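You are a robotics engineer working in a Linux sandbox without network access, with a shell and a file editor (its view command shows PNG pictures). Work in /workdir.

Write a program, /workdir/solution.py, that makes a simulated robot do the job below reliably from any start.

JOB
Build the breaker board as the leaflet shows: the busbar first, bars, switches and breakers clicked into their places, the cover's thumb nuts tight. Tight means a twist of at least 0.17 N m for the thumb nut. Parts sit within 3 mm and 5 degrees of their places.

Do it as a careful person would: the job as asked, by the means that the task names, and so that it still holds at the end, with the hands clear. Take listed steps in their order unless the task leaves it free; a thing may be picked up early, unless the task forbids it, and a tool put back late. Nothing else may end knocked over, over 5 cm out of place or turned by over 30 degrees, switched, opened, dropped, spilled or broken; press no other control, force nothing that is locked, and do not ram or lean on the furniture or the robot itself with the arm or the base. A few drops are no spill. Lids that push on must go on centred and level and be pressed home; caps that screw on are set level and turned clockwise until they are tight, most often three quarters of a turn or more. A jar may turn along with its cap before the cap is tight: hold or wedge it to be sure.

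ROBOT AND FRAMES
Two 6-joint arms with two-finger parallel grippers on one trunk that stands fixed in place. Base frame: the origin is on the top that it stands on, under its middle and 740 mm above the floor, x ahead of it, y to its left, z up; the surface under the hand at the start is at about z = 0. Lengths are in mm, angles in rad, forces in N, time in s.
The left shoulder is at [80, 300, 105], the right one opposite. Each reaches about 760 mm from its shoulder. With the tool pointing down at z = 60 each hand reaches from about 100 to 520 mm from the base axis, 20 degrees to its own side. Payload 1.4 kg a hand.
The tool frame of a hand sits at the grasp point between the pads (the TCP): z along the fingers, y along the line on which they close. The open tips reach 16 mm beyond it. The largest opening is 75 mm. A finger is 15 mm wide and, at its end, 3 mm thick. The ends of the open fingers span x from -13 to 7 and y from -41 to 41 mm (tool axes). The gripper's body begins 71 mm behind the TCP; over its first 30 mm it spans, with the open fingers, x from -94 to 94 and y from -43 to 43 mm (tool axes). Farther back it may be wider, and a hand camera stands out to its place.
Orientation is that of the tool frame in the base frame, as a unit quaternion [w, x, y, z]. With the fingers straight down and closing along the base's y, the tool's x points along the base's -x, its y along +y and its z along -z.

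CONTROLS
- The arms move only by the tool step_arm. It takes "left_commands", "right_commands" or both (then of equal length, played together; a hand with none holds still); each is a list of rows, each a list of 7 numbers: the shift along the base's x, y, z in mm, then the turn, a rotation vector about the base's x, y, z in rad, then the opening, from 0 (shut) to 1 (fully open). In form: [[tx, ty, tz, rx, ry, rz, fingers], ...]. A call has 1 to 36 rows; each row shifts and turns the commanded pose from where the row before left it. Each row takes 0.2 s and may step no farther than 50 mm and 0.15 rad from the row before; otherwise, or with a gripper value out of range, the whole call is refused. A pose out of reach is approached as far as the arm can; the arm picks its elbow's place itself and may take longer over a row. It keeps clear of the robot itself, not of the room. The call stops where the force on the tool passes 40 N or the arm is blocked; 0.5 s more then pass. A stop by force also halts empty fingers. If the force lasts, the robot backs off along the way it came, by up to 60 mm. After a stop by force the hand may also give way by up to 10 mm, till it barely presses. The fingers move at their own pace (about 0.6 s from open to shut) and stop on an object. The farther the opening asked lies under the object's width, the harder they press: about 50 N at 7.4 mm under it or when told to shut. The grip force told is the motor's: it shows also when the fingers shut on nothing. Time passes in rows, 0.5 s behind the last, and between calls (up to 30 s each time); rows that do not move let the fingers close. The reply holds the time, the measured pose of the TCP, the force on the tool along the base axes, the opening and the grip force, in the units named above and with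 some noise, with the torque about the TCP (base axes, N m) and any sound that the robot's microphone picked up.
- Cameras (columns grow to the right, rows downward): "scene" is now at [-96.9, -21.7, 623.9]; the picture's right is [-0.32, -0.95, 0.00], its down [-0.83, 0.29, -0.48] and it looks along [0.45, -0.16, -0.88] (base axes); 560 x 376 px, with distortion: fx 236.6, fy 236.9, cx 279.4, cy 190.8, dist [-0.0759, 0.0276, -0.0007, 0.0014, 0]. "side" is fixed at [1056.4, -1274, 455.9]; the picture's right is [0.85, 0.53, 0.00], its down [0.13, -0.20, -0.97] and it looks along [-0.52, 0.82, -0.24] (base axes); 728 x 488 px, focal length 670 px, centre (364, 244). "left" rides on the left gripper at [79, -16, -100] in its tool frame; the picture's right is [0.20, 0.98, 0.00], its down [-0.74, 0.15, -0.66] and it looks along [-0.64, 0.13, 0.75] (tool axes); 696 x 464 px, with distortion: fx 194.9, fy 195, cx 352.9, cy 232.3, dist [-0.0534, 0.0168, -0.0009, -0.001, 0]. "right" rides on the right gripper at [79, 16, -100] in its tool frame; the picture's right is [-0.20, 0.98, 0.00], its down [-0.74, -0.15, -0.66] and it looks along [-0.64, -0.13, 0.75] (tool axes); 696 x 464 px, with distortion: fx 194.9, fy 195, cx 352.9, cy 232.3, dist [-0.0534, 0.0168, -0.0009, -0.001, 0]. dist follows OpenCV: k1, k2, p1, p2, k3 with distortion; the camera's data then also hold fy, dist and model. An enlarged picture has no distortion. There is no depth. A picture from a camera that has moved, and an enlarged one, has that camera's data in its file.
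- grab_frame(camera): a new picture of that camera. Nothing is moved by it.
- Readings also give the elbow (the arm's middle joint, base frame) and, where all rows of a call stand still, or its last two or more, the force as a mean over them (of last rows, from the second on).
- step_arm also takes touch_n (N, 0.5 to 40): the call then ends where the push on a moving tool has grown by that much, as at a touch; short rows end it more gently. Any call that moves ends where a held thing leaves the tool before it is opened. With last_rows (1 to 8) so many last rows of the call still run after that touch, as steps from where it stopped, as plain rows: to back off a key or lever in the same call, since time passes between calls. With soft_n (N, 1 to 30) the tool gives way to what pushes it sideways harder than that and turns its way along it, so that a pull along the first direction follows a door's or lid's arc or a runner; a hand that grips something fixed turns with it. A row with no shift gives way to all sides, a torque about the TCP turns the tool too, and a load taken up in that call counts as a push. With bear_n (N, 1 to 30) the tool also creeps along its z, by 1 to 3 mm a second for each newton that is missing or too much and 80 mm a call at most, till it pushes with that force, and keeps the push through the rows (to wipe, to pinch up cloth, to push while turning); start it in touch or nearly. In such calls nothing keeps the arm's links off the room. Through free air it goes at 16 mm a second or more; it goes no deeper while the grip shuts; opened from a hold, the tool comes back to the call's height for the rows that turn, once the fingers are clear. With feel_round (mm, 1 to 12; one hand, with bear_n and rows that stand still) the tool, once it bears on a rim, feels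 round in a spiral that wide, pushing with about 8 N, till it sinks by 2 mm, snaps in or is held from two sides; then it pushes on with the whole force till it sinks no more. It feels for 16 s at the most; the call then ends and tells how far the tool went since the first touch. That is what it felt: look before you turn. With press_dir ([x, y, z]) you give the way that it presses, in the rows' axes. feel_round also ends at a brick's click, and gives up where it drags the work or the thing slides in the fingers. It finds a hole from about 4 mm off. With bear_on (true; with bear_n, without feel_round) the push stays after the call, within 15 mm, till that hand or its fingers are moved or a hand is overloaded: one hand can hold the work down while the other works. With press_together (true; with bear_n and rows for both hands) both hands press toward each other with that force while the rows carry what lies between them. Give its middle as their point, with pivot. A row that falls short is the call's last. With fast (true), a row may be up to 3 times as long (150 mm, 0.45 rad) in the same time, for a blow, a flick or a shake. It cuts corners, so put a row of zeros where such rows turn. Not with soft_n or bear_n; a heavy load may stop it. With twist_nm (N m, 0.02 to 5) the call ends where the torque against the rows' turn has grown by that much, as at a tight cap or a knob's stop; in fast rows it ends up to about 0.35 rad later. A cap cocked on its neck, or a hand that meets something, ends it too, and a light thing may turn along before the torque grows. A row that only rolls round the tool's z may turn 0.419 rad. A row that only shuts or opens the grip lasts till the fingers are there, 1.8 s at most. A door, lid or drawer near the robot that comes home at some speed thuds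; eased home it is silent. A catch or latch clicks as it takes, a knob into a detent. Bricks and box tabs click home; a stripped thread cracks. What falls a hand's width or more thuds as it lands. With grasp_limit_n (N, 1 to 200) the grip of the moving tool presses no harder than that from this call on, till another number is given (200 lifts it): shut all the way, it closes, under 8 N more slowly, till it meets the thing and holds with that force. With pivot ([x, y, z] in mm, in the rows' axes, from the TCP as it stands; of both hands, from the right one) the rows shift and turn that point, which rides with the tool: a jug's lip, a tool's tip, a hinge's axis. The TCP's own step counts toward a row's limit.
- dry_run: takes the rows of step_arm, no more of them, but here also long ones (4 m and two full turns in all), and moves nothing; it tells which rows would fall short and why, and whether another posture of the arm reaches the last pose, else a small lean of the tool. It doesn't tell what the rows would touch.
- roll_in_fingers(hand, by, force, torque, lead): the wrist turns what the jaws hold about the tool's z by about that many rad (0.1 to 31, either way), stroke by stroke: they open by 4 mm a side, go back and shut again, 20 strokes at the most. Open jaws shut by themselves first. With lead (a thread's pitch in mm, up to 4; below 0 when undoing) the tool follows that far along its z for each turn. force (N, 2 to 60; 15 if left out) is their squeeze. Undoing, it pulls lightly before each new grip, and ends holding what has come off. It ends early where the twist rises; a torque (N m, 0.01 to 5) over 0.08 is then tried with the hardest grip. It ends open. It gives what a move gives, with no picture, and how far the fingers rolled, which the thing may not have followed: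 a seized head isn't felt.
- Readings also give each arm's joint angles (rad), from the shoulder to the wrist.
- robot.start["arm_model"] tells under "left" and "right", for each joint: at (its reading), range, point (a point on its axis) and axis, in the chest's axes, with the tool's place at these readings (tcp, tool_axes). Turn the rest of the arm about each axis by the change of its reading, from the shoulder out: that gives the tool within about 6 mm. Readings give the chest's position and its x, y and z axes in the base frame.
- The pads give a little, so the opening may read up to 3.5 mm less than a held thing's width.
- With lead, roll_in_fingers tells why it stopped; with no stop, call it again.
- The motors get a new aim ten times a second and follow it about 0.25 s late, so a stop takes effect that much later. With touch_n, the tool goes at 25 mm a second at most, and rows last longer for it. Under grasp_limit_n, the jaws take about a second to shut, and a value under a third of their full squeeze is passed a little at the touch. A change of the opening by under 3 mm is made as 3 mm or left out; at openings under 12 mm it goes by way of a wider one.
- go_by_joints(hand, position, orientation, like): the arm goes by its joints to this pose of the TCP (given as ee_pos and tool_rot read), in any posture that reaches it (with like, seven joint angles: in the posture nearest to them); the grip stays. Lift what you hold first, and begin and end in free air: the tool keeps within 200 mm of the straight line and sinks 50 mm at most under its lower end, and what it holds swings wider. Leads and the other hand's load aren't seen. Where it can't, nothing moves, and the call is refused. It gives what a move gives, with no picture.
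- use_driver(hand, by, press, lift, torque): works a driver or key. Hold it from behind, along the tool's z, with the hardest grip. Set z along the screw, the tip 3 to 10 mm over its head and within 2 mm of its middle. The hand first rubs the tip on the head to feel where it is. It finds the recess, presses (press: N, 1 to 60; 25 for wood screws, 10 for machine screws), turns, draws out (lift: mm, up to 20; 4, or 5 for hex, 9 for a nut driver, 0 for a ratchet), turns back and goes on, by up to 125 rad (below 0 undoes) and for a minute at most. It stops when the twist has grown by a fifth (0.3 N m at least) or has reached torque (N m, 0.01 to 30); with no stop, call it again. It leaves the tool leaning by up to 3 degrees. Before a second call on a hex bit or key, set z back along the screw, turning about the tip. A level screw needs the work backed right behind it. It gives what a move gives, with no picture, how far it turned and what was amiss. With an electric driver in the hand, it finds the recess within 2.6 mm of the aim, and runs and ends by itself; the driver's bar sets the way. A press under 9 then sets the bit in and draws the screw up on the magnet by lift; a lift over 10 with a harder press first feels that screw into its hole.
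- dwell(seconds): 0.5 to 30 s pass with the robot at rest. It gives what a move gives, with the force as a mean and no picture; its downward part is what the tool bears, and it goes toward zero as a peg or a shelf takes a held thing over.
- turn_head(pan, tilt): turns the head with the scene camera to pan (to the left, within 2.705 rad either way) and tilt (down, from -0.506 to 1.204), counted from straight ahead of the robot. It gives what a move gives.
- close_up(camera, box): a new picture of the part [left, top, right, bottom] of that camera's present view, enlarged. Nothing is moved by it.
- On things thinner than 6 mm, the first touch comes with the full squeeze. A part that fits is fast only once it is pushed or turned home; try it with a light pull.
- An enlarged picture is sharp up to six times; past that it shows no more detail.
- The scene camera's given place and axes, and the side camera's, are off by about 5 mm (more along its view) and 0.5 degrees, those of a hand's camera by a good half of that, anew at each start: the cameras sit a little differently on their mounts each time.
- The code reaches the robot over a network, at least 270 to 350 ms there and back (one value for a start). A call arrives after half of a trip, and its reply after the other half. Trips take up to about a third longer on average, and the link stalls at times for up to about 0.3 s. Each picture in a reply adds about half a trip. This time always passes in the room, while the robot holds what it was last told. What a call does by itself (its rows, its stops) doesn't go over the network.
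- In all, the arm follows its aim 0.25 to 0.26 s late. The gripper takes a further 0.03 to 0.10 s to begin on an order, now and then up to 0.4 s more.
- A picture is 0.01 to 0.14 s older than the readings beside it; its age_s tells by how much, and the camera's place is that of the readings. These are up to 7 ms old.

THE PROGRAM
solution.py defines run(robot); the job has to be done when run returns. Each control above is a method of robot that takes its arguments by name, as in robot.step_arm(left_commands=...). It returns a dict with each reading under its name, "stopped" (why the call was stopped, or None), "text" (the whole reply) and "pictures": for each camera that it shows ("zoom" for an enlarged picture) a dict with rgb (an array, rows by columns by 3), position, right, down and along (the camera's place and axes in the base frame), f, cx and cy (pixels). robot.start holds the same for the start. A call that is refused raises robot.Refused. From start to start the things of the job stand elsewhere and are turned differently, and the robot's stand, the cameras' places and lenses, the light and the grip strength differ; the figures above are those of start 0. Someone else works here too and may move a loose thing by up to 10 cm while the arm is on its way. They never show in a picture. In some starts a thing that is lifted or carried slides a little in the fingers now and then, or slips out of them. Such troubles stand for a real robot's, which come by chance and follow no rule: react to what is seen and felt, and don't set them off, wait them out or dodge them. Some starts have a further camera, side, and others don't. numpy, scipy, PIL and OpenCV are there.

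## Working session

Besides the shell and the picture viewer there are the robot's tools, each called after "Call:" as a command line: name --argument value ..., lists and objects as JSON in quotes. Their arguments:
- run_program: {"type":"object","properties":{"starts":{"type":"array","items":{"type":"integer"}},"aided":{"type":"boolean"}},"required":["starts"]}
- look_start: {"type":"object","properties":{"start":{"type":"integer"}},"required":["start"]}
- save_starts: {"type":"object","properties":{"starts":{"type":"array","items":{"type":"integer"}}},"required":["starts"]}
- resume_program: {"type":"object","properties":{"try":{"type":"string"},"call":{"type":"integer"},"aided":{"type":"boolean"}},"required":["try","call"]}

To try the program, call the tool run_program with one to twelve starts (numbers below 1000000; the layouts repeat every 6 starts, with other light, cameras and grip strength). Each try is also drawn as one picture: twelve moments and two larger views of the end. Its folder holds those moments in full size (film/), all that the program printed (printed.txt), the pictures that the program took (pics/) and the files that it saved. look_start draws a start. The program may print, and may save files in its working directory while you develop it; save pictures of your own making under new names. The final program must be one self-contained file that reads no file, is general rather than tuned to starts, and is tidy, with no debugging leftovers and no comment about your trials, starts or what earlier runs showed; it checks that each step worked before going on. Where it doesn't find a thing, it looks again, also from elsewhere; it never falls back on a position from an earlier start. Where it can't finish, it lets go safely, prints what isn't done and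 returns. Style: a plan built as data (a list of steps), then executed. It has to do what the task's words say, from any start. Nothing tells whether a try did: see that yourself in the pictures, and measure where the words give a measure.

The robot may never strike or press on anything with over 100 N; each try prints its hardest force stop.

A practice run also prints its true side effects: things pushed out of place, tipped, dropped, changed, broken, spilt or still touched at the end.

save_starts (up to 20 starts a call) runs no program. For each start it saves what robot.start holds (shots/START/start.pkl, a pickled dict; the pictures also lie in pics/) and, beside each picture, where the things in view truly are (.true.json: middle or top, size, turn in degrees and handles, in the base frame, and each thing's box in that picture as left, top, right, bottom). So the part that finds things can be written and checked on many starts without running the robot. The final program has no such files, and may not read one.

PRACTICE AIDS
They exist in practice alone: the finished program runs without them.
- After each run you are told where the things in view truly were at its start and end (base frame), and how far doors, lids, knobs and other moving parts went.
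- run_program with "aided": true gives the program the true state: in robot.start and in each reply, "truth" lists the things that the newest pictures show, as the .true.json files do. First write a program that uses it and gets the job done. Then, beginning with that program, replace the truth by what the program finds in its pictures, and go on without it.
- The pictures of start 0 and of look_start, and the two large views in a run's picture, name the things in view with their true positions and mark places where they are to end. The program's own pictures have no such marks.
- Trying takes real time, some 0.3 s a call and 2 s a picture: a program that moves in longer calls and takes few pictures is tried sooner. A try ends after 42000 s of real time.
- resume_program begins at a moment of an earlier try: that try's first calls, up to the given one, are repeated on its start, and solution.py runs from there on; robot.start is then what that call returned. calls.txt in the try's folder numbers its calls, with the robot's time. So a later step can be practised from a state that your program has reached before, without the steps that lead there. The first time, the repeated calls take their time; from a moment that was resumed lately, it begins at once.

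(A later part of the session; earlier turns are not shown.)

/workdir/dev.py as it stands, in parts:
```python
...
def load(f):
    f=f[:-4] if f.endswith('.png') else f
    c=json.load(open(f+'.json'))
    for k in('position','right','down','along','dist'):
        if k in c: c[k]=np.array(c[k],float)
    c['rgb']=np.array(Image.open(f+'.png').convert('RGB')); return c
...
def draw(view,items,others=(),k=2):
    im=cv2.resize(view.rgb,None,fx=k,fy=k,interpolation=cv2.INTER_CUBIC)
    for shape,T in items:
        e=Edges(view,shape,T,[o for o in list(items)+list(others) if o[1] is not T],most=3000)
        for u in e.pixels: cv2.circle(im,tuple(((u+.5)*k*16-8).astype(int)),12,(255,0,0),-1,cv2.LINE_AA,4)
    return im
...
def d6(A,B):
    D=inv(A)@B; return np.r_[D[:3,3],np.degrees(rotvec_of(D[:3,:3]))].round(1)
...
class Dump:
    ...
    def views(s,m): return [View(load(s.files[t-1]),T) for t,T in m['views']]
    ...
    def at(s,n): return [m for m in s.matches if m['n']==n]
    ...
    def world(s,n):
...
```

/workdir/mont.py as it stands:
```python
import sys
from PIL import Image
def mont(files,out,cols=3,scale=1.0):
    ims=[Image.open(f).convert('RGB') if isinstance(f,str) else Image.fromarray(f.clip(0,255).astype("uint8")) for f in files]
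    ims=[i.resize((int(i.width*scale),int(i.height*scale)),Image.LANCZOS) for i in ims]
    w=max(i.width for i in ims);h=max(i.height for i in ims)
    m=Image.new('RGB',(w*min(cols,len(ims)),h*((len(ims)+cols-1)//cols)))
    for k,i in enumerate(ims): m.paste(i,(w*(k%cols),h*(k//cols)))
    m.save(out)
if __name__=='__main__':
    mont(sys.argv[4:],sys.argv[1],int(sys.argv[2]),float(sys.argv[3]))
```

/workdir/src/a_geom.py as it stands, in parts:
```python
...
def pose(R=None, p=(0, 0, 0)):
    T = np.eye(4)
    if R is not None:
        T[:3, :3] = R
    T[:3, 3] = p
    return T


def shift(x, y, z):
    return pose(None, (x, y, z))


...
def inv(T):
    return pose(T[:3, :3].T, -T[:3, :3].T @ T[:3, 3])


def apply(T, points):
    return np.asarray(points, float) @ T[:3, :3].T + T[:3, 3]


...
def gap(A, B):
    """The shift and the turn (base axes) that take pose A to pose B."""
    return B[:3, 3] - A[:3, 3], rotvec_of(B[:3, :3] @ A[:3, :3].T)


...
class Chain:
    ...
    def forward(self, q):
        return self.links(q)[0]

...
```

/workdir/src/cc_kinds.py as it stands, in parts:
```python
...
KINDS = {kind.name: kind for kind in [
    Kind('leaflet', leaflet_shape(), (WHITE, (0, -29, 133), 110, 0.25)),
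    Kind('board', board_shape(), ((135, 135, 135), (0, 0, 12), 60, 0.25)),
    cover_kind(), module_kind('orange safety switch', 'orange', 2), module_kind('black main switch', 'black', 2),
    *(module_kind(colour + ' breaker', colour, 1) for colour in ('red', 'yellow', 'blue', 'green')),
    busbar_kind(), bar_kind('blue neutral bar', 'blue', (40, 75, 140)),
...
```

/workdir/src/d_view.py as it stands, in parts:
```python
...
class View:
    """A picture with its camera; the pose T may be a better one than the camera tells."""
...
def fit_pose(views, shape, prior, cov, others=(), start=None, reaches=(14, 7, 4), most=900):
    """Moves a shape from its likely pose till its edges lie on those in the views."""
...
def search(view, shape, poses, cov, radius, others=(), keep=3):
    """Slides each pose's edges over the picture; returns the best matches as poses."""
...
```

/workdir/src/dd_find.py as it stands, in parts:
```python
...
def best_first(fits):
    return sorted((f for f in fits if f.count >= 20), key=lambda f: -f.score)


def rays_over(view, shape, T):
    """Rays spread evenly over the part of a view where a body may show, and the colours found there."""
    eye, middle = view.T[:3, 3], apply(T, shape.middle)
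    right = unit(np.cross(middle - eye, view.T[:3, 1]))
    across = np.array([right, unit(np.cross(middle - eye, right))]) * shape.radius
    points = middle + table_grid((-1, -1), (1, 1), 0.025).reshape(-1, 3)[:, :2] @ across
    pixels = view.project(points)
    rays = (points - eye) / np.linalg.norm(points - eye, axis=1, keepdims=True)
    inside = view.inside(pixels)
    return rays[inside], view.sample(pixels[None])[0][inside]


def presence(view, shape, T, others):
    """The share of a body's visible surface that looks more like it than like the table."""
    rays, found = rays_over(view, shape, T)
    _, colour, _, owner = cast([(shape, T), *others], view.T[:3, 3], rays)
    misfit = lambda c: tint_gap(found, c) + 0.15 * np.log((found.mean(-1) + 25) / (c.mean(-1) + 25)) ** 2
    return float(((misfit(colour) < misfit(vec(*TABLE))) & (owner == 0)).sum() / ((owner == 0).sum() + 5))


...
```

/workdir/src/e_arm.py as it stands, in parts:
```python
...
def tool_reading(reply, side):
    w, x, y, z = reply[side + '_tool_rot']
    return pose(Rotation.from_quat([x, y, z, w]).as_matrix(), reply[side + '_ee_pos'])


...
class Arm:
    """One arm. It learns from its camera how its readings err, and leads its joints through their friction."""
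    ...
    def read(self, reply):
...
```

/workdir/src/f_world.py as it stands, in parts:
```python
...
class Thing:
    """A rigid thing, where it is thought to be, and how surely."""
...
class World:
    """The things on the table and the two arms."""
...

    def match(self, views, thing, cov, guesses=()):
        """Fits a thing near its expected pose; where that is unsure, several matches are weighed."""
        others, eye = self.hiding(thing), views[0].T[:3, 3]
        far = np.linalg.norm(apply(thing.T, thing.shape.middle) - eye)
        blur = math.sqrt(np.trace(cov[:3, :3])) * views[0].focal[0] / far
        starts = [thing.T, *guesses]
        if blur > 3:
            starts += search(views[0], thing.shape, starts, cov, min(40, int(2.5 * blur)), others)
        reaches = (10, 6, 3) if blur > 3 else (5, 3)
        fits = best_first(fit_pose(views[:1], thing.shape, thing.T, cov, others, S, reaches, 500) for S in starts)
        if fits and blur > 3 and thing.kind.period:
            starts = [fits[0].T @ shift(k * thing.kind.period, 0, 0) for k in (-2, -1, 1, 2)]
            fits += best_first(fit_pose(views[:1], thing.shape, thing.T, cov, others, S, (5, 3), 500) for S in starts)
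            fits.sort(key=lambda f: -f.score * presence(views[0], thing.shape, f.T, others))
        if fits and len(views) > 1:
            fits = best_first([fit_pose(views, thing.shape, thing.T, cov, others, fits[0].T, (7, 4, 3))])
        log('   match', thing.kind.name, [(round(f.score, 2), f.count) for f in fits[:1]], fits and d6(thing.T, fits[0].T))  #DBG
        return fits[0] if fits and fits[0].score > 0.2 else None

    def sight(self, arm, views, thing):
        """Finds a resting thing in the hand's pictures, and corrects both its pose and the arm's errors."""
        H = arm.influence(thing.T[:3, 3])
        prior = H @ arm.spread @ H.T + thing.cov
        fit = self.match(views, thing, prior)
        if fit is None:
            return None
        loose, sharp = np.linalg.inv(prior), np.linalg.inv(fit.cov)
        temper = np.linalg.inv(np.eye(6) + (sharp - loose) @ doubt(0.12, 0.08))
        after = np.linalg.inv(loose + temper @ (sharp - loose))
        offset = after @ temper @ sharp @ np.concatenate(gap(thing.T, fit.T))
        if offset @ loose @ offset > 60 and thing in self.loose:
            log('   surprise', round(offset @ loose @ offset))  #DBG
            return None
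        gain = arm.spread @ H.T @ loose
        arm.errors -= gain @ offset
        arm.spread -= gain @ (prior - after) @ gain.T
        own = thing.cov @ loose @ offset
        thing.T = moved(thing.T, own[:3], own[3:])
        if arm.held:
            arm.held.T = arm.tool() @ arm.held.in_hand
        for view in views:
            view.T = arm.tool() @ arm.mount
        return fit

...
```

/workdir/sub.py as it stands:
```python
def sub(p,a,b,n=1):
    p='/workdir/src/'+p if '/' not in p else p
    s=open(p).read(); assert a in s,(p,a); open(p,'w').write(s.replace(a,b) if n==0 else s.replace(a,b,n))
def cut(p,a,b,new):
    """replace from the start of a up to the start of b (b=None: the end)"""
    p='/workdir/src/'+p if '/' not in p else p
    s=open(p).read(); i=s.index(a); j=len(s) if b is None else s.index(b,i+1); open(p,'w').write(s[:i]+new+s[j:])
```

View /workdir/pics/t.png

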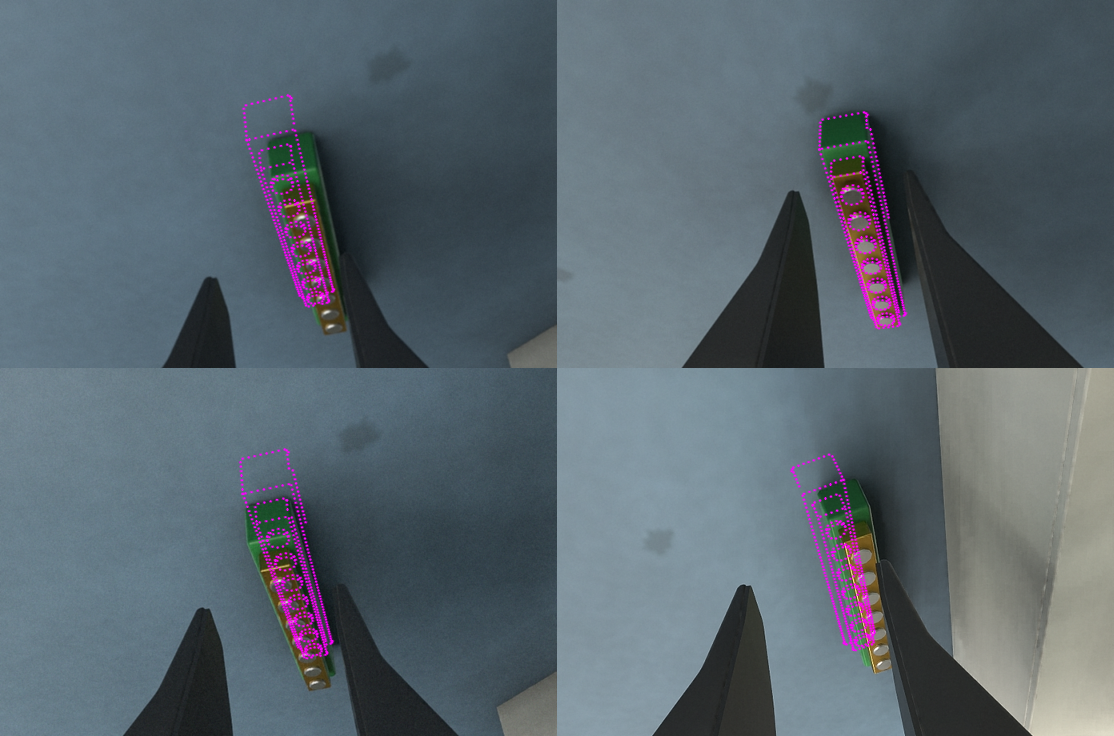

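```bash
cd /workdir && sed -n 60,230p src/d_view.py; grep -h "surprise" runs/028_start*/log.txt | wc -l
```

```text
        return cv2.remap(self.smooth if image is None else image, at[..., 0], at[..., 1],
                         cv2.INTER_LINEAR, borderMode=cv2.BORDER_REPLICATE)


class Edges:
    """The edges of one body that a view should show, with the colours expected on both sides."""

    def __init__(self, view, shape, T, others=(), most=900):
        eye = view.T[:3, 3]
        corners, local, along = shape.outline(apply(inv(T), eye))
        index = np.flatnonzero(view.inside(view.project(apply(T, local))))
        stride = len(index) // (3 * most) + 1
        index = index[::stride]
        points, along = apply(T, local[index]), along[index] @ T[:3, :3].T
        sight = apply(T, corners[index]) - eye
        far = np.linalg.norm(sight, axis=1)
        across = np.cross(sight / far[:, None], along)
        slant = np.linalg.norm(across, axis=1)
        across /= slant[:, None] + 1e-9
        spread = np.maximum(0.6, far / view.focal[0])
        colours, own, clear = [], [], []
        for sign in (-1, 1):
            rays = sight + across * (sign * spread)[:, None]
            rays /= np.linalg.norm(rays, axis=1, keepdims=True)
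            reach, colour, normal, owner = cast([(shape, T), *others], eye, rays)
            off_face = np.abs(((rays * reach[:, None] - sight) * normal).sum(1))
            own.append((owner == 0) & (off_face < 0.5 + spread) & (np.abs(reach - far) < 1 + 15 * spread))
            clear.append(own[-1] | (reach > far - 1 - 3 * spread))
            colours.append(colour)
        seen = (own[0] | own[1]) & clear[0] & clear[1] & (slant > 0.25)
        c0, c1 = colours
        step = (c1 - c0) / (c1 + c0 + 60).mean(1, keepdims=True)
        contrast = np.linalg.norm(step, axis=1)
        keep = np.flatnonzero(seen & (contrast > 0.07))
        stride, keep = stride * (len(keep) // most + 1), keep[::len(keep) // most + 1]
        self.view, self.index, self.local = view, index[keep], local[index[keep]]
        self.sides = np.stack([c0[keep], c1[keep]], 1)
        self.step = step[keep] / contrast[keep, None]
        self.pixels = view.project(points[keep])
        tangent = view.project(points[keep] + 0.1 * along[keep]) - self.pixels
        length = np.linalg.norm(tangent, axis=1)
        self.weight = np.minimum(1.0, contrast[keep] / 0.25) * np.minimum(1.0, length / 0.1 * shape.spacing * stride / 3)
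        self.normal = tangent[:, ::-1] * (1, -1) / length[:, None]
        sideways = ((view.project(points[keep] + 0.1 * across[keep]) - self.pixels) * self.normal).sum(1)
        self.normal *= np.sign(sideways)[:, None]
        self.scale = np.abs(sideways) / 0.1

    def __len__(self):
        return len(self.local)

    def candidates(self, reach, count=4):
        """Across each edge, the offsets (pixels) and merits of the likeliest steps in colour."""
        offsets = np.arange(-reach - 3, reach + 4, dtype=float)
        line = self.pixels[:, None] + offsets[None, :, None] * self.normal[:, None]
        tangent = self.normal[:, None, ::-1] * (1, -1)
        profile = sum(self.view.sample(line + k * tangent) for k in (-1.5, 0, 1.5)) / 3
        slope = ((profile[:, 2:] - profile[:, :-2]) * self.step[:, None]).sum(2)
        left, mid, right = slope[:, 1:-3], slope[:, 2:-2], slope[:, 3:-1]
        before, after = profile[:, 1:-5], profile[:, 5:-1]
        strength = np.maximum(mid, 0) / ((before + after).mean(2) + 40)
        merit = strength ** 2 / (strength ** 2 + 0.05 ** 2)
        merit *= np.exp(-0.5 * (tint_gap(before, self.sides[:, :1]) + tint_gap(after, self.sides[:, 1:])) / 0.35 ** 2)
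        merit *= (mid > left) & (mid >= right) & self.view.inside(line[:, 3:-3])
        place = offsets[3:-3] + 0.5 * (left - right) / np.minimum(left - 2 * mid + right, -1e-6)
        best = np.argsort(-merit, axis=1)[:, :count]
        merit = np.take_along_axis(merit, best, 1)
        return np.where(merit > 0, np.take_along_axis(place, best, 1), 0), merit

    def jacobian(self, T, about):
        """Pixels across each edge for a shift, and for a turn about a point (base axes)."""
        points = apply(T, self.local)
        here = self.view.project(points)
        rate = np.stack([((self.view.project(points + d) - here) * self.normal).sum(1) / 0.01
                         for d in 0.01 * np.eye(3)], 1)
        return np.hstack([rate, np.cross(points - about, rate)])

    def offset(self, T):
        return ((self.view.project(apply(T, self.local)) - self.pixels) * self.normal).sum(1)


def tint(colours):
    logs = np.log(colours + 25.0)
    return logs - logs.mean(-1, keepdims=True)


def tint_gap(a, b):
    return ((tint(a) - tint(b)) ** 2).sum(-1)


def likeness(colours, colour):
    """From 0 to 1, how well colours of an evened view match this one."""
    lighter = np.log((colours.mean(-1) + 25) / (np.mean(colour) + 25))
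    return np.exp(-0.5 * (tint_gap(colours, vec(*colour)) / 0.2 ** 2 + (lighter / 0.3) ** 2))


def skew(v):
    return np.array([[0, -v[2], v[1]], [v[2], 0, -v[0]], [-v[1], v[0], 0]])


def doubt(shifts, turns, pivot=(0, 0, 0)):
    """Covariance of a pose from spreads in mm and degrees; it turns about a point this far off."""
    spread = np.diag(np.concatenate([np.ones(3) * shifts, np.radians(np.ones(3) * turns)]))
    spread[:3, 3:] = skew(pivot) @ spread[3:, 3:]
    return spread @ spread.T


class Fit:
    def __init__(self, T, cov, score, count):
        self.T, self.cov, self.score, self.count = T, cov, score, count


def fit_pose(views, shape, prior, cov, others=(), start=None, reaches=(14, 7, 4), most=900):
    """Moves a shape from its likely pose till its edges lie on those in the views."""
    T = prior if start is None else start
    stiff = np.linalg.inv(cov)
    total, score, count = stiff, 0.0, 0
    for reach in reaches:
        sets = [e for e in (Edges(v, shape, T, others, most) for v in views) if len(e) > 3]
        if not sets:
            return Fit(T, cov, 0.0, 0)
        found = [e.candidates(reach) for e in sets]
        place, merit = (np.concatenate([f[k] for f in found]) for k in (0, 1))
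        weight = np.concatenate([e.weight for e in sets])
        floor = np.concatenate([np.hypot(0.45, 0.15 * e.scale) for e in sets])
        J = np.concatenate([e.jacobian(T, T[:3, 3]) for e in sets])
        for width in np.geomspace(reach / 2, reach / 6, 6):
            sigma = np.maximum(width, floor)
            miss = place - np.concatenate([e.offset(T) for e in sets])[:, None]
            like = merit * np.exp(-0.5 * (miss / sigma[:, None]) ** 2)
            share = like / (like.sum(1, keepdims=True) + 0.1)
            w = weight * 0.15 / np.maximum(0.5 * sigma, floor) ** 2
            total = stiff + J.T @ (J * (w * share.sum(1))[:, None])
            pull = J.T @ (w * (share * miss).sum(1)) + stiff @ np.concatenate(gap(T, prior))
            step = np.linalg.solve(total, pull)
            T = moved(T, step[:3], step[3:])
        close = merit * np.exp(-0.5 * (miss / (2 * floor[:, None])) ** 2)
        score, count = float(close.max(1) @ weight / weight.sum()), len(weight)
    return Fit(T, np.linalg.inv(total), score, count)


def search(view, shape, poses, cov, radius, others=(), keep=3):
    """Slides each pose's edges over the picture; returns the best matches as poses."""
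    blur = cv2.GaussianBlur(view.smooth, (0, 0), 1.3)
    level = blur.mean(2, keepdims=True) * 2 + 40
    gx, gy = (cv2.Sobel(blur, cv2.CV_32F, a, 1 - a, scale=0.25) / level for a in (1, 0))
    tints = tint(view.smooth).astype(np.float32)
    steps = np.arange(-radius, radius + 1, 2.0)
    slides = np.stack(np.meshgrid(steps, steps), -1).reshape(-1, 2)
    matches = []
    for T in poses:
        e = Edges(view, shape, T, others, 160)
        if len(e) < 10:
            continue
        at, normal = e.pixels[:, None] + slides, e.normal[:, None]
        slope = view.sample(at, gx) * normal[..., :1] + view.sample(at, gy) * normal[..., 1:]
        strength = np.maximum((slope * e.step[:, None]).sum(2), 0)
        wrong = sum(((view.sample(at + k * normal, tints) - tint(e.sides[:, None, i])) ** 2).sum(2)
                    for i, k in enumerate((-2.5, 2.5)))
        merit = strength / (strength + 0.04) * np.exp(-0.5 * wrong / 0.35 ** 2)
        scores = (e.weight @ merit / e.weight.sum()).reshape(len(steps), -1).astype(np.float32)
        peaks = np.flatnonzero(scores == cv2.dilate(scores, np.ones((5, 5))))
        for i in peaks[np.argsort(-scores.flat[peaks])[:keep]]:
            matches.append((scores.flat[i], T, e, slides[i]))
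    results = []
    for _, T, e, slide in sorted(matches, key=lambda m: -m[0])[:keep]:
        J = e.jacobian(T, T[:3, 3])
        step = np.linalg.solve(J.T @ J / 20 + np.linalg.inv(cov), J.T @ (e.normal @ slide) / 20)
        results.append(moved(T, step[:3], step[3:]))
    return results


2
```

```bash
cd /workdir && python3 - <<'E'
from sub import *
cut('f_world.py',"    def match(self","    def sight(self",'''    def match(self, views, thing, cov, guesses=()):
        """Fits a thing near its expected pose; where that is unsure, several matches are weighed."""
        shape, others, wide = thing.shape, self.hiding(thing), views[0]
        far = np.linalg.norm(apply(thing.T, shape.middle) - wide.T[:3, 3])
        blur = math.sqrt(np.trace(cov[:3, :3])) / far
        fit_in = lambda some, start, *reaches: fit_pose(some, shape, thing.T, cov, others, start, reaches, 600)
        starts = [thing.T, *guesses]
        if blur * wide.focal[0] > 3:
            slid = search(wide, shape, starts, cov, min(40, int(2.5 * blur * wide.focal[0])), others)
            fits = best_first(fit_in([wide], T, 10, 6, 3) for T in starts + slid)
            starts = [f.T for f in fits[:2]]
            for view in views[1:2] if shape.radius < 70 else ():
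                starts += search(view, shape, [thing.T], cov, min(70, int(2.5 * blur * view.focal[0])), others, 2)
            fits = best_first(fit_in(views, T, 10, 6, 4, 3) for T in distinct(starts))
            if fits and thing.kind.period:
                starts = [fits[0].T @ shift(k * thing.kind.period, 0, 0) for k in (-2, -1, 1, 2)]
                fits += best_first(fit_in(views, T, 7, 4, 3) for T in starts)
            fits.sort(key=lambda f: -f.score * presence(wide, shape, f.T, others))
        else:
            fits = best_first(fit_in([wide], T, 5, 3) for T in starts)
            fits = best_first(fit_in(views, f.T, 7, 4, 3) for f in fits[:1])
        log('   match', thing.kind.name, [(round(f.score, 2), f.count) for f in fits[:1]], fits and d6(thing.T, fits[0].T))  #DBG
        return fits[0] if fits and fits[0].score > 0.17 else None

''')
sub('dd_find.py',"def rays_over",'''def distinct(poses):
    return [T for k, T in enumerate(poses) if all(np.linalg.norm(gap(T, other)[0]) > 1 for other in poses[:k])]


def rays_over''')
E
cat > bench.py <<'E'
exec(open('dev.py').read())
import sys,time
def log(*a): pass
def rematch(D,m):
    class W:
        def hiding(s,t): return D.others(m)
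    t=Thing(KINDS[m['name']],m['prior'],1,1); t.shape=D.shape(m['name'],m['merged'])
    return World.match(W(),D.views(m),t,m['cov'])
if __name__=='__main__':
  for s in sys.argv[2:]:
    D=Dump(f'{sys.argv[1]}_start{s}'); k=0; t0=time.time()
    for m in D.matches:
        if m['name']!='board' and np.sqrt(np.trace(m['cov'][:3,:3]))>5 or (m['name']=='board' and m['n']%10==0):
            f=rematch(D,m); k+=1; o=m['fit']
            if (f is None)!=(o is None) or (f and np.linalg.norm(gap(o[0],f.T)[0])>2):
                print(s,m['n'],m['name'],len(m['views']),'old',o and (round(o[1],2),d6(m['prior'],o[0])[:3]),'new',f and (round(f.score,2),d6(m['prior'],f.T)[:3]),flush=True)
    print(s,k,'matches',round(time.time()-t0),'s')
E
(OMP_NUM_THREADS=1 python3 bench.py 028 33 37 35 > o1.txt & OMP_NUM_THREADS=1 python3 bench.py 028 39 41 34 > o2.txt; wait); cat o1.txt o2.txt | sed 's/array//g; s/  */ /g'
```

```text
33 112 green earth bar 2 old None new (0.21, ([24.6, 4.3, 8.6]))
33 79 matches 44 s
37 91 matches 59 s
35 155 green earth bar 2 old (0.21, ([-1.9, 3. , -1.2])) new (0.33, ([ 2.1, 3.2, -3.9]))
35 158 green earth bar 2 old (0.29, ([14. , 4.5, 1.2])) new (0.3, ([18.1, 4.9, 1.2]))
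35 47 matches 32 s
39 131 green earth bar 2 old None new (0.28, ([ 8.2, -1. , 7.9]))
39 100 matches 56 s
41 119 green earth bar 2 old None new (0.22, ([25.7, 4.7, 7.5]))
41 96 matches 57 s
34 801 cover 3 old None new (0.19, ([-7. , -7.8, -2. ]))
34 103 matches 60 s
```

```bash
cd /workdir && python3 - <<'E'
exec(open('/workdir/dev.py').read())
for s,ns in((33,(112,129)),(39,(131,)),(41,(119,)),(35,(155,158)),(34,(801,)),(37,(747,750))):
    D=Dump(f'028_start{s}'); w=D.world(30); a=w.arms[0]
    m0=inv(tool_reading(D.start,'right'))@View(D.start['pictures']['right']).told
    for n in ns:
        m=D.at(n)[0]; q=D.states[n]['arms'][0]['q']; T=a.chain.forward(q)
        c=[c for c in D.calls if c[0]<n and c[1]=='step_arm'][-1]
        print(s,n,q.round(2),[d6(T,v.told@inv(m0)) for v in D.views(m)][:2], d6(T,tool_reading(c[3],'right'))[:3])
print([k for k in D.calls if k[0]==746][0][1:3],[k for k in D.calls if k[0]==746][0][3].keys())
E
```

```text
33 112 [-0.39  0.92  0.77  1.11  1.49 -0.11] [array([-2.4,  0.5, -3.6,  0.1, -0.8, -0.1]), array([-2.6,  0.4, -3.6,  0.1, -0.9, -0.1])] [-0.   0.1 -0. ]
33 129 [-0.36  0.89  0.81  1.06  1.5  -0.11] [array([-0.3,  0.4, -0.1,  0. , -0. ,  0. ]), array([-0.3,  0.4, -0.1,  0. , -0.1,  0. ])] [-0.1  0.1  0.3]
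39 131 [-0.37  0.86  0.91  1.05  1.51 -0.09] [array([ 3.5, -0.2,  2.4, -0.1,  0.6,  0. ]), array([ 0.3, -0.4,  1. , -0. , -0. , -0. ])] [0.  0.  0.2]
41 119 [-0.3   0.86  0.87  1.11  1.55  0.58] [array([ 5.8, -3. ,  4.1,  0.6,  0.8, -0. ]), array([ 3.5, -1.5,  2.5,  0.2,  0.4, -0. ])] [ 0.2 -0.1  0. ]
35 155 [-0.31  1.06  0.46  1.36  1.49  0.56] [array([-3.3,  3.5, -4.6, -0.8, -1.2, -0.1]), array([-1.8,  2.5, -2.9, -0.6, -0.8, -0. ])] [0.  0.1 0.1]
35 158 [-0.3   1.01  0.7   1.23  1.53  0.57] [array([ 2.8, -1.3,  2.4,  0.2,  0.4, -0. ]), array([ 2. , -0.4,  2.1,  0. ,  0.2, -0. ])] [0.1 0.  0. ]
34 801 [0.05 0.85 0.8  0.99 2.1  0.64] [array([-0.6, -1.2, -0.7,  0. , -0.1, -0. ]), array([-0.7, -1.3, -0.7,  0. , -0.1, -0.1])] [ 0.1 -0.1 -0.1]
37 747 [-0.45  1.09  0.39  1.42  1.59  0.27] [array([-6.6,  2.6, -5.3, -0.5, -1.9,  0. ]), array([-6.1,  2.4, -3.7, -0.5, -1.7,  0. ])] [-0.  -0.  -0.1]
37 750 [-0.43  1.13  0.47  1.37  1.61  0.27] [array([ 0.4,  0.6, -0.3, -0. , -0.1, -0.1]), array([ 0.4,  0.6, -0.3, -0. , -0.1, -0.1])] [-0.  -0.1  0. ]
('grab_frame', {'camera': 'right'}) dict_keys(['stopped', 'text', 'taken', 'truth'])
```

```bash
cd /workdir && python3 - <<'E'
exec(open('/workdir/dev.py').read())
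out=[]
for s in (30,31,33,37,41):
    D=Dump(f'028_start{s}'); w=D.world(30); seen=set()
    for m in D.matches:
        if m['n'] in seen or m['n'] not in D.states: continue
        seen.add(m['n'])
        f=D.files[m['views'][0][0]-1]; ai=0 if 'right' in f else 1; a=w.arms[ai]
        m0=inv(a.chain.forward(a.q if False else World.__new__(World) and Arm(type('R',(),{'start':D.start}),a.side).q))@View(D.start['pictures'][a.side]).told
        c=json.load(open(f[:-4]+'.json')); told=pose(np.array([c['right'],c['down'],c['along']]).T,c['position'])
        q=D.states[m['n']]['arms'][ai]['q']; d=(a.chain.forward(q)@m0)[:3,3]-told[:3,3]
        last=[c for c in D.calls if c[0]<m['n'] and c[1]=='step_arm'][-1]
        out.append((np.linalg.norm(d),q[2],len(last[2].get(a.side+'_commands',[]))))
A=np.array(out); print(len(A),np.percentile(A[:,0],[25,50,75,90,95,99]))
for lo,hi in((0,.6),(.6,.9),(.9,1.2),(1.2,3)):
    for r0,r1 in((0,4),(4,10),(10,40)):
        x=A[(A[:,1]>lo)&(A[:,1]<hi)&(A[:,2]>r0)&(A[:,2]<=r1),0]
        if len(x): print(lo,r0,len(x),np.percentile(x,[50,90,100]))
E
```

```text
952 [0.76 1.05 1.29 1.56 1.89 2.86]
0 0 2 [1.08 1.25 1.3 ]
0 4 1 [10.58 10.58 10.58]
0 10 3 [0.53 3.93 4.78]
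0.6 0 19 [1.02 1.31 1.56]
0.6 4 18 [0.97 1.42 1.75]
0.6 10 12 [1.2  2.69 5.78]
0.9 0 85 [1.03 1.3  1.77]
0.9 4 76 [1.08 1.44 2.82]
0.9 10 31 [1.12 1.74 1.96]
1.2 0 300 [1.04 1.49 2.79]
1.2 4 258 [1.05 1.48 5.67]
1.2 10 147 [1.07 1.82 3.11]
```

```bash
cd /workdir && python3 - <<'E'
exec(open('/workdir/dev.py').read())
out=[]
for s in (30,31,33,37,41):
    D=Dump(f'028_start{s}'); seen=set(); E=[]
    for m in D.matches:
        if m['n'] in seen or m['n'] not in D.states: continue
        seen.add(m['n'])
        f=D.files[m['views'][0][0]-1]; side='right' if 'right' in f else 'left'
        m0=inv(tool_reading(D.start,side))@View(D.start['pictures'][side]).told
        c=json.load(open(f[:-4]+'.json')); told=pose(np.array([c['right'],c['down'],c['along']]).T,c['position'])
        last=[c for c in D.calls if c[0]<m['n'] and c[1]=='step_arm'][-1]
        e=(inv(tool_reading(last[3],side))@told)[:3,3]; d=e-m0[:3,3]
        if side=='right': E.append(e)
        out.append((np.linalg.norm(d),last[3][side+'_joint angles'][3],len(last[2].get(side+'_commands',[]))))
    print(s,np.median(E,0),np.percentile(np.abs(E-np.median(E,0)),[50,90],axis=0).round(2).tolist())
A=np.array(out); print(len(A),np.percentile(A[:,0],[25,50,75,90,95,99]))
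print(D.start['right_tool_rot'],last[3]['right_tool_rot'],last[3]['right_joint angles'])
E
```

```text
30 [ 77.6   17.3  -99.87] [[0.16, 0.25, 0.16], [0.53, 1.49, 0.55]]
31 [  79.52   15.86 -100.3 ] [[0.17, 0.26, 0.19], [0.53, 1.0, 0.47]]
33 [ 78.63  15.03 -99.95] [[0.21, 0.25, 0.15], [1.01, 0.86, 0.46]]
37 [ 78.03  17.35 -99.92] [[0.18, 0.2, 0.15], [0.53, 0.9, 0.42]]
41 [  78.54   17.48 -100.11] [[0.15, 0.24, 0.18], [0.91, 1.02, 0.59]]
952 [0.73 1.   1.23 1.59 1.85 2.88]
[-0.005, 0.004, 1.0, 0.006] [0.064, 0.372, 0.925, -0.043] [0.192, 0.621, 0.0, 1.028, 1.431, 1.712, 0.951]
```

```bash
cd /workdir && ./lg 028 38 40 68 'find|travel' | grep -v "match board" | cut -c1-130 | tail -22; grep "truth comb" runs/028_start38/log.txt | tail -3
```

```text
[42] truth comb busbar [394.0, -188.0, 34.0] -46.0 {'tilt': 4, 'foot_top_z': [18.0, 50.0]} 
[43] truth comb busbar [395.0, -188.0, 34.0] -45.0 {'tilt': 4, 'foot_top_z': [18.0, 50.0]} 
[44] truth comb busbar [394.0, -189.0, 34.0] -46.0 {'tilt': 4, 'foot_top_z': [18.0, 50.0]} 
[45] truth comb busbar [395.0, -189.0, 34.0] -46.0 {'tilt': 4, 'foot_top_z': [19.0, 50.0]} 
[46] truth comb busbar [396.0, -189.0, 34.0] -46.0 {'tilt': 4, 'foot_top_z': [19.0, 50.0]} 
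[47] truth comb busbar [394.0, -190.0, 34.0] -46.0 {'tilt': 4, 'foot_top_z': [18.0, 50.0]} 
[48] lined True [0.7 0.9 14.9 0.6 -0.5 -0.1] 
[51] match busbar [(0.35, 667)] [-0.3 0.1 0.3 0.3 0.1 0. ] 
[51] lined True [0.6 1.1 14.6 0.9 -0.4 -0. ] 
[52] truth comb busbar [394.0, -190.0, 30.0] -46.0 {'tilt': 4, 'foot_top_z': [13.0, 46.0]} 
[53] truth comb busbar [395.0, -190.0, 24.0] -46.0 {'tilt': 0, 'foot_top_z': [14.0, 34.0]} 
[56] match busbar [(0.35, 574)] [-0.2 -0.1 -0.2 -1.1 -2.8 -0.3] 
[56] dipped [0.7 0.7 4.5 -1.8 -2.5 -0.3] [-2.7 -0.6 6.5] 
[57] press 10 [0.7 0.2 8. ] [-0. -0. 0.] 
[58] press 15 [1.4 0.6 11.8] [0. -0. 0.] 
[59] press 20 [0.4 0. 16.5] [0. -0.1 0. ] 
[60] press 25 [2.5 0.4 21.7] [0.1 0.1 0. ] 
[61] press 30 [1.9 0.2 26.6] [-0.1 -0.1 0. ] 
[67] match busbar [(0.32, 781)] [-0.2 0.6 2.2 -1.1 -0.5 -0.7] 
[67] seated busbar [-0.2 0.6 2.1 -1.1 -0.5 -0.7] 
[67] STEP 1 blue neutral bar t=107 
[67] MOVE blue neutral bar [433.5 -334.2] right cost 0.0 tip [-3. 0. 5.] tilt 12 lean 0 w 12 direct 
[52]       truth comb busbar [394.0, -190.0, 30.0] -46.0 {'tilt': 4, 'foot_top_z': [13.0, 46.0]}
[53]       truth comb busbar [395.0, -190.0, 24.0] -46.0 {'tilt': 0, 'foot_top_z': [14.0, 34.0]}
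[209]       truth comb busbar [379.0, -202.0, 8.0] -44.0 {'tilt': 90, 'foot_top_z': [4.0, 11.0]}
```

```bash
cd /workdir && ./lg 028 38 18 41 'find|travel' | cut -c1-130 | grep -v "truth [^c]" | head -24; python3 - <<'E'
exec(open('/workdir/dev.py').read())
D=Dump('028_start38'); ns=sorted({m['n'] for m in D.matches}); print(ns[:12])
E
```

```text
[18] match board [(0.62, 336)] [1.6 1.7 0.3 0.8 -2.2 -0. ] 
[18] STEP 0 busbar t=47 
[18] MOVE busbar [380. -439.] right cost 0.0 tip [-3. 0. 4.] tilt 10 lean 0 w 7 direct 
[22] match busbar [(0.35, 800)] [5.4 -6.4 0.4 -0.9 -0.8 -0.1] 
[26] match busbar [(0.34, 799)] [0.4 -2. -1.1 -0.7 -0.1 -0.1] 
[27] at grasp [-1. -0.6 0.1 0.3 -0.2 -0.3] [0.4 0.4 0.5] 
[28] truth comb busbar [376.0, -444.0, 10.0] -40.0 {'tilt': 2, 'foot_top_z': [0.0, 20.0]} 
[29] truth comb busbar [377.0, -444.0, 33.0] -40.0 {'tilt': 2, 'foot_top_z': [22.0, 44.0]} 
[32] match busbar [(0.39, 574)] [0.6 -0.8 0.1 -0.5 -0.3 0.1] 
[32] in hand [-1.2 -0.1 -0.2 -0.2 0.2 -0.1] 6.2 
[33] truth comb busbar [384.0, -184.0, 52.0] -45.0 {'tilt': 2, 'foot_top_z': [40.0, 63.0]} 
[34] truth comb busbar [385.0, -183.0, 52.0] -45.0 {'tilt': 1, 'foot_top_z': [40.0, 63.0]} 
[36] match board [(0.77, 1263)] [-2.2 -0.2 0.2 0.2 0.8 -0.1] 
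[36] match busbar [(0.35, 607)] [-11.2 -1.3 -6.3 -1.5 -4.1 0.7] 
[37] truth comb busbar [391.0, -187.0, 37.0] -45.0 {'tilt': 5, 'foot_top_z': [20.0, 54.0]} 
[40] match board [(0.77, 1947)] [1.5 0.2 0.4 0.3 0.2 -0.3] 
[40] match busbar [(0.36, 667)] [-0.2 0.2 0.1 0.7 0.1 -0. ] 
[41] truth comb busbar [396.0, -188.0, 35.0] -46.0 {'tilt': 4, 'foot_top_z': [19.0, 51.0]} 
[18, 22, 26, 32, 36, 40, 51, 56, 67, 70, 73, 80]
```

```bash
cd /workdir && python3 - <<'E'
exec(open('/workdir/bench.py').read().split("if __name__")[0])
D=Dump('028_start38'); m=D.at(36)[1]; vs=D.views(m); sh=KINDS['busbar'].shape; oth=D.others(m)
f=rematch(D,m); print('new',f.score,d6(m['prior'],f.T))
g=fit_pose(vs,sh,m['prior'],m['cov'],oth,m['prior'],(7,4,3)); print('from prior',g.score,d6(m['prior'],g.T),presence(vs[0],sh,g.T,oth),presence(vs[0],sh,m['fit'][0],oth))
ims=[draw(v,[(sh,T)],oth,1)[:, 120:580] for T in (m['fit'][0],g.T) for v in vs]
mont(ims,'/workdir/pics/t.png',3)
E
```

```text
new 0.33566171262847183 [-12.3  -1.3  -5.4  -2.3  -3.7   0.6]
from prior 0.3470635395216144 [ 1.1  0.  -0.9  0.4 -0.9  0.3] 0.851063829787234 0.9367088607594937
```

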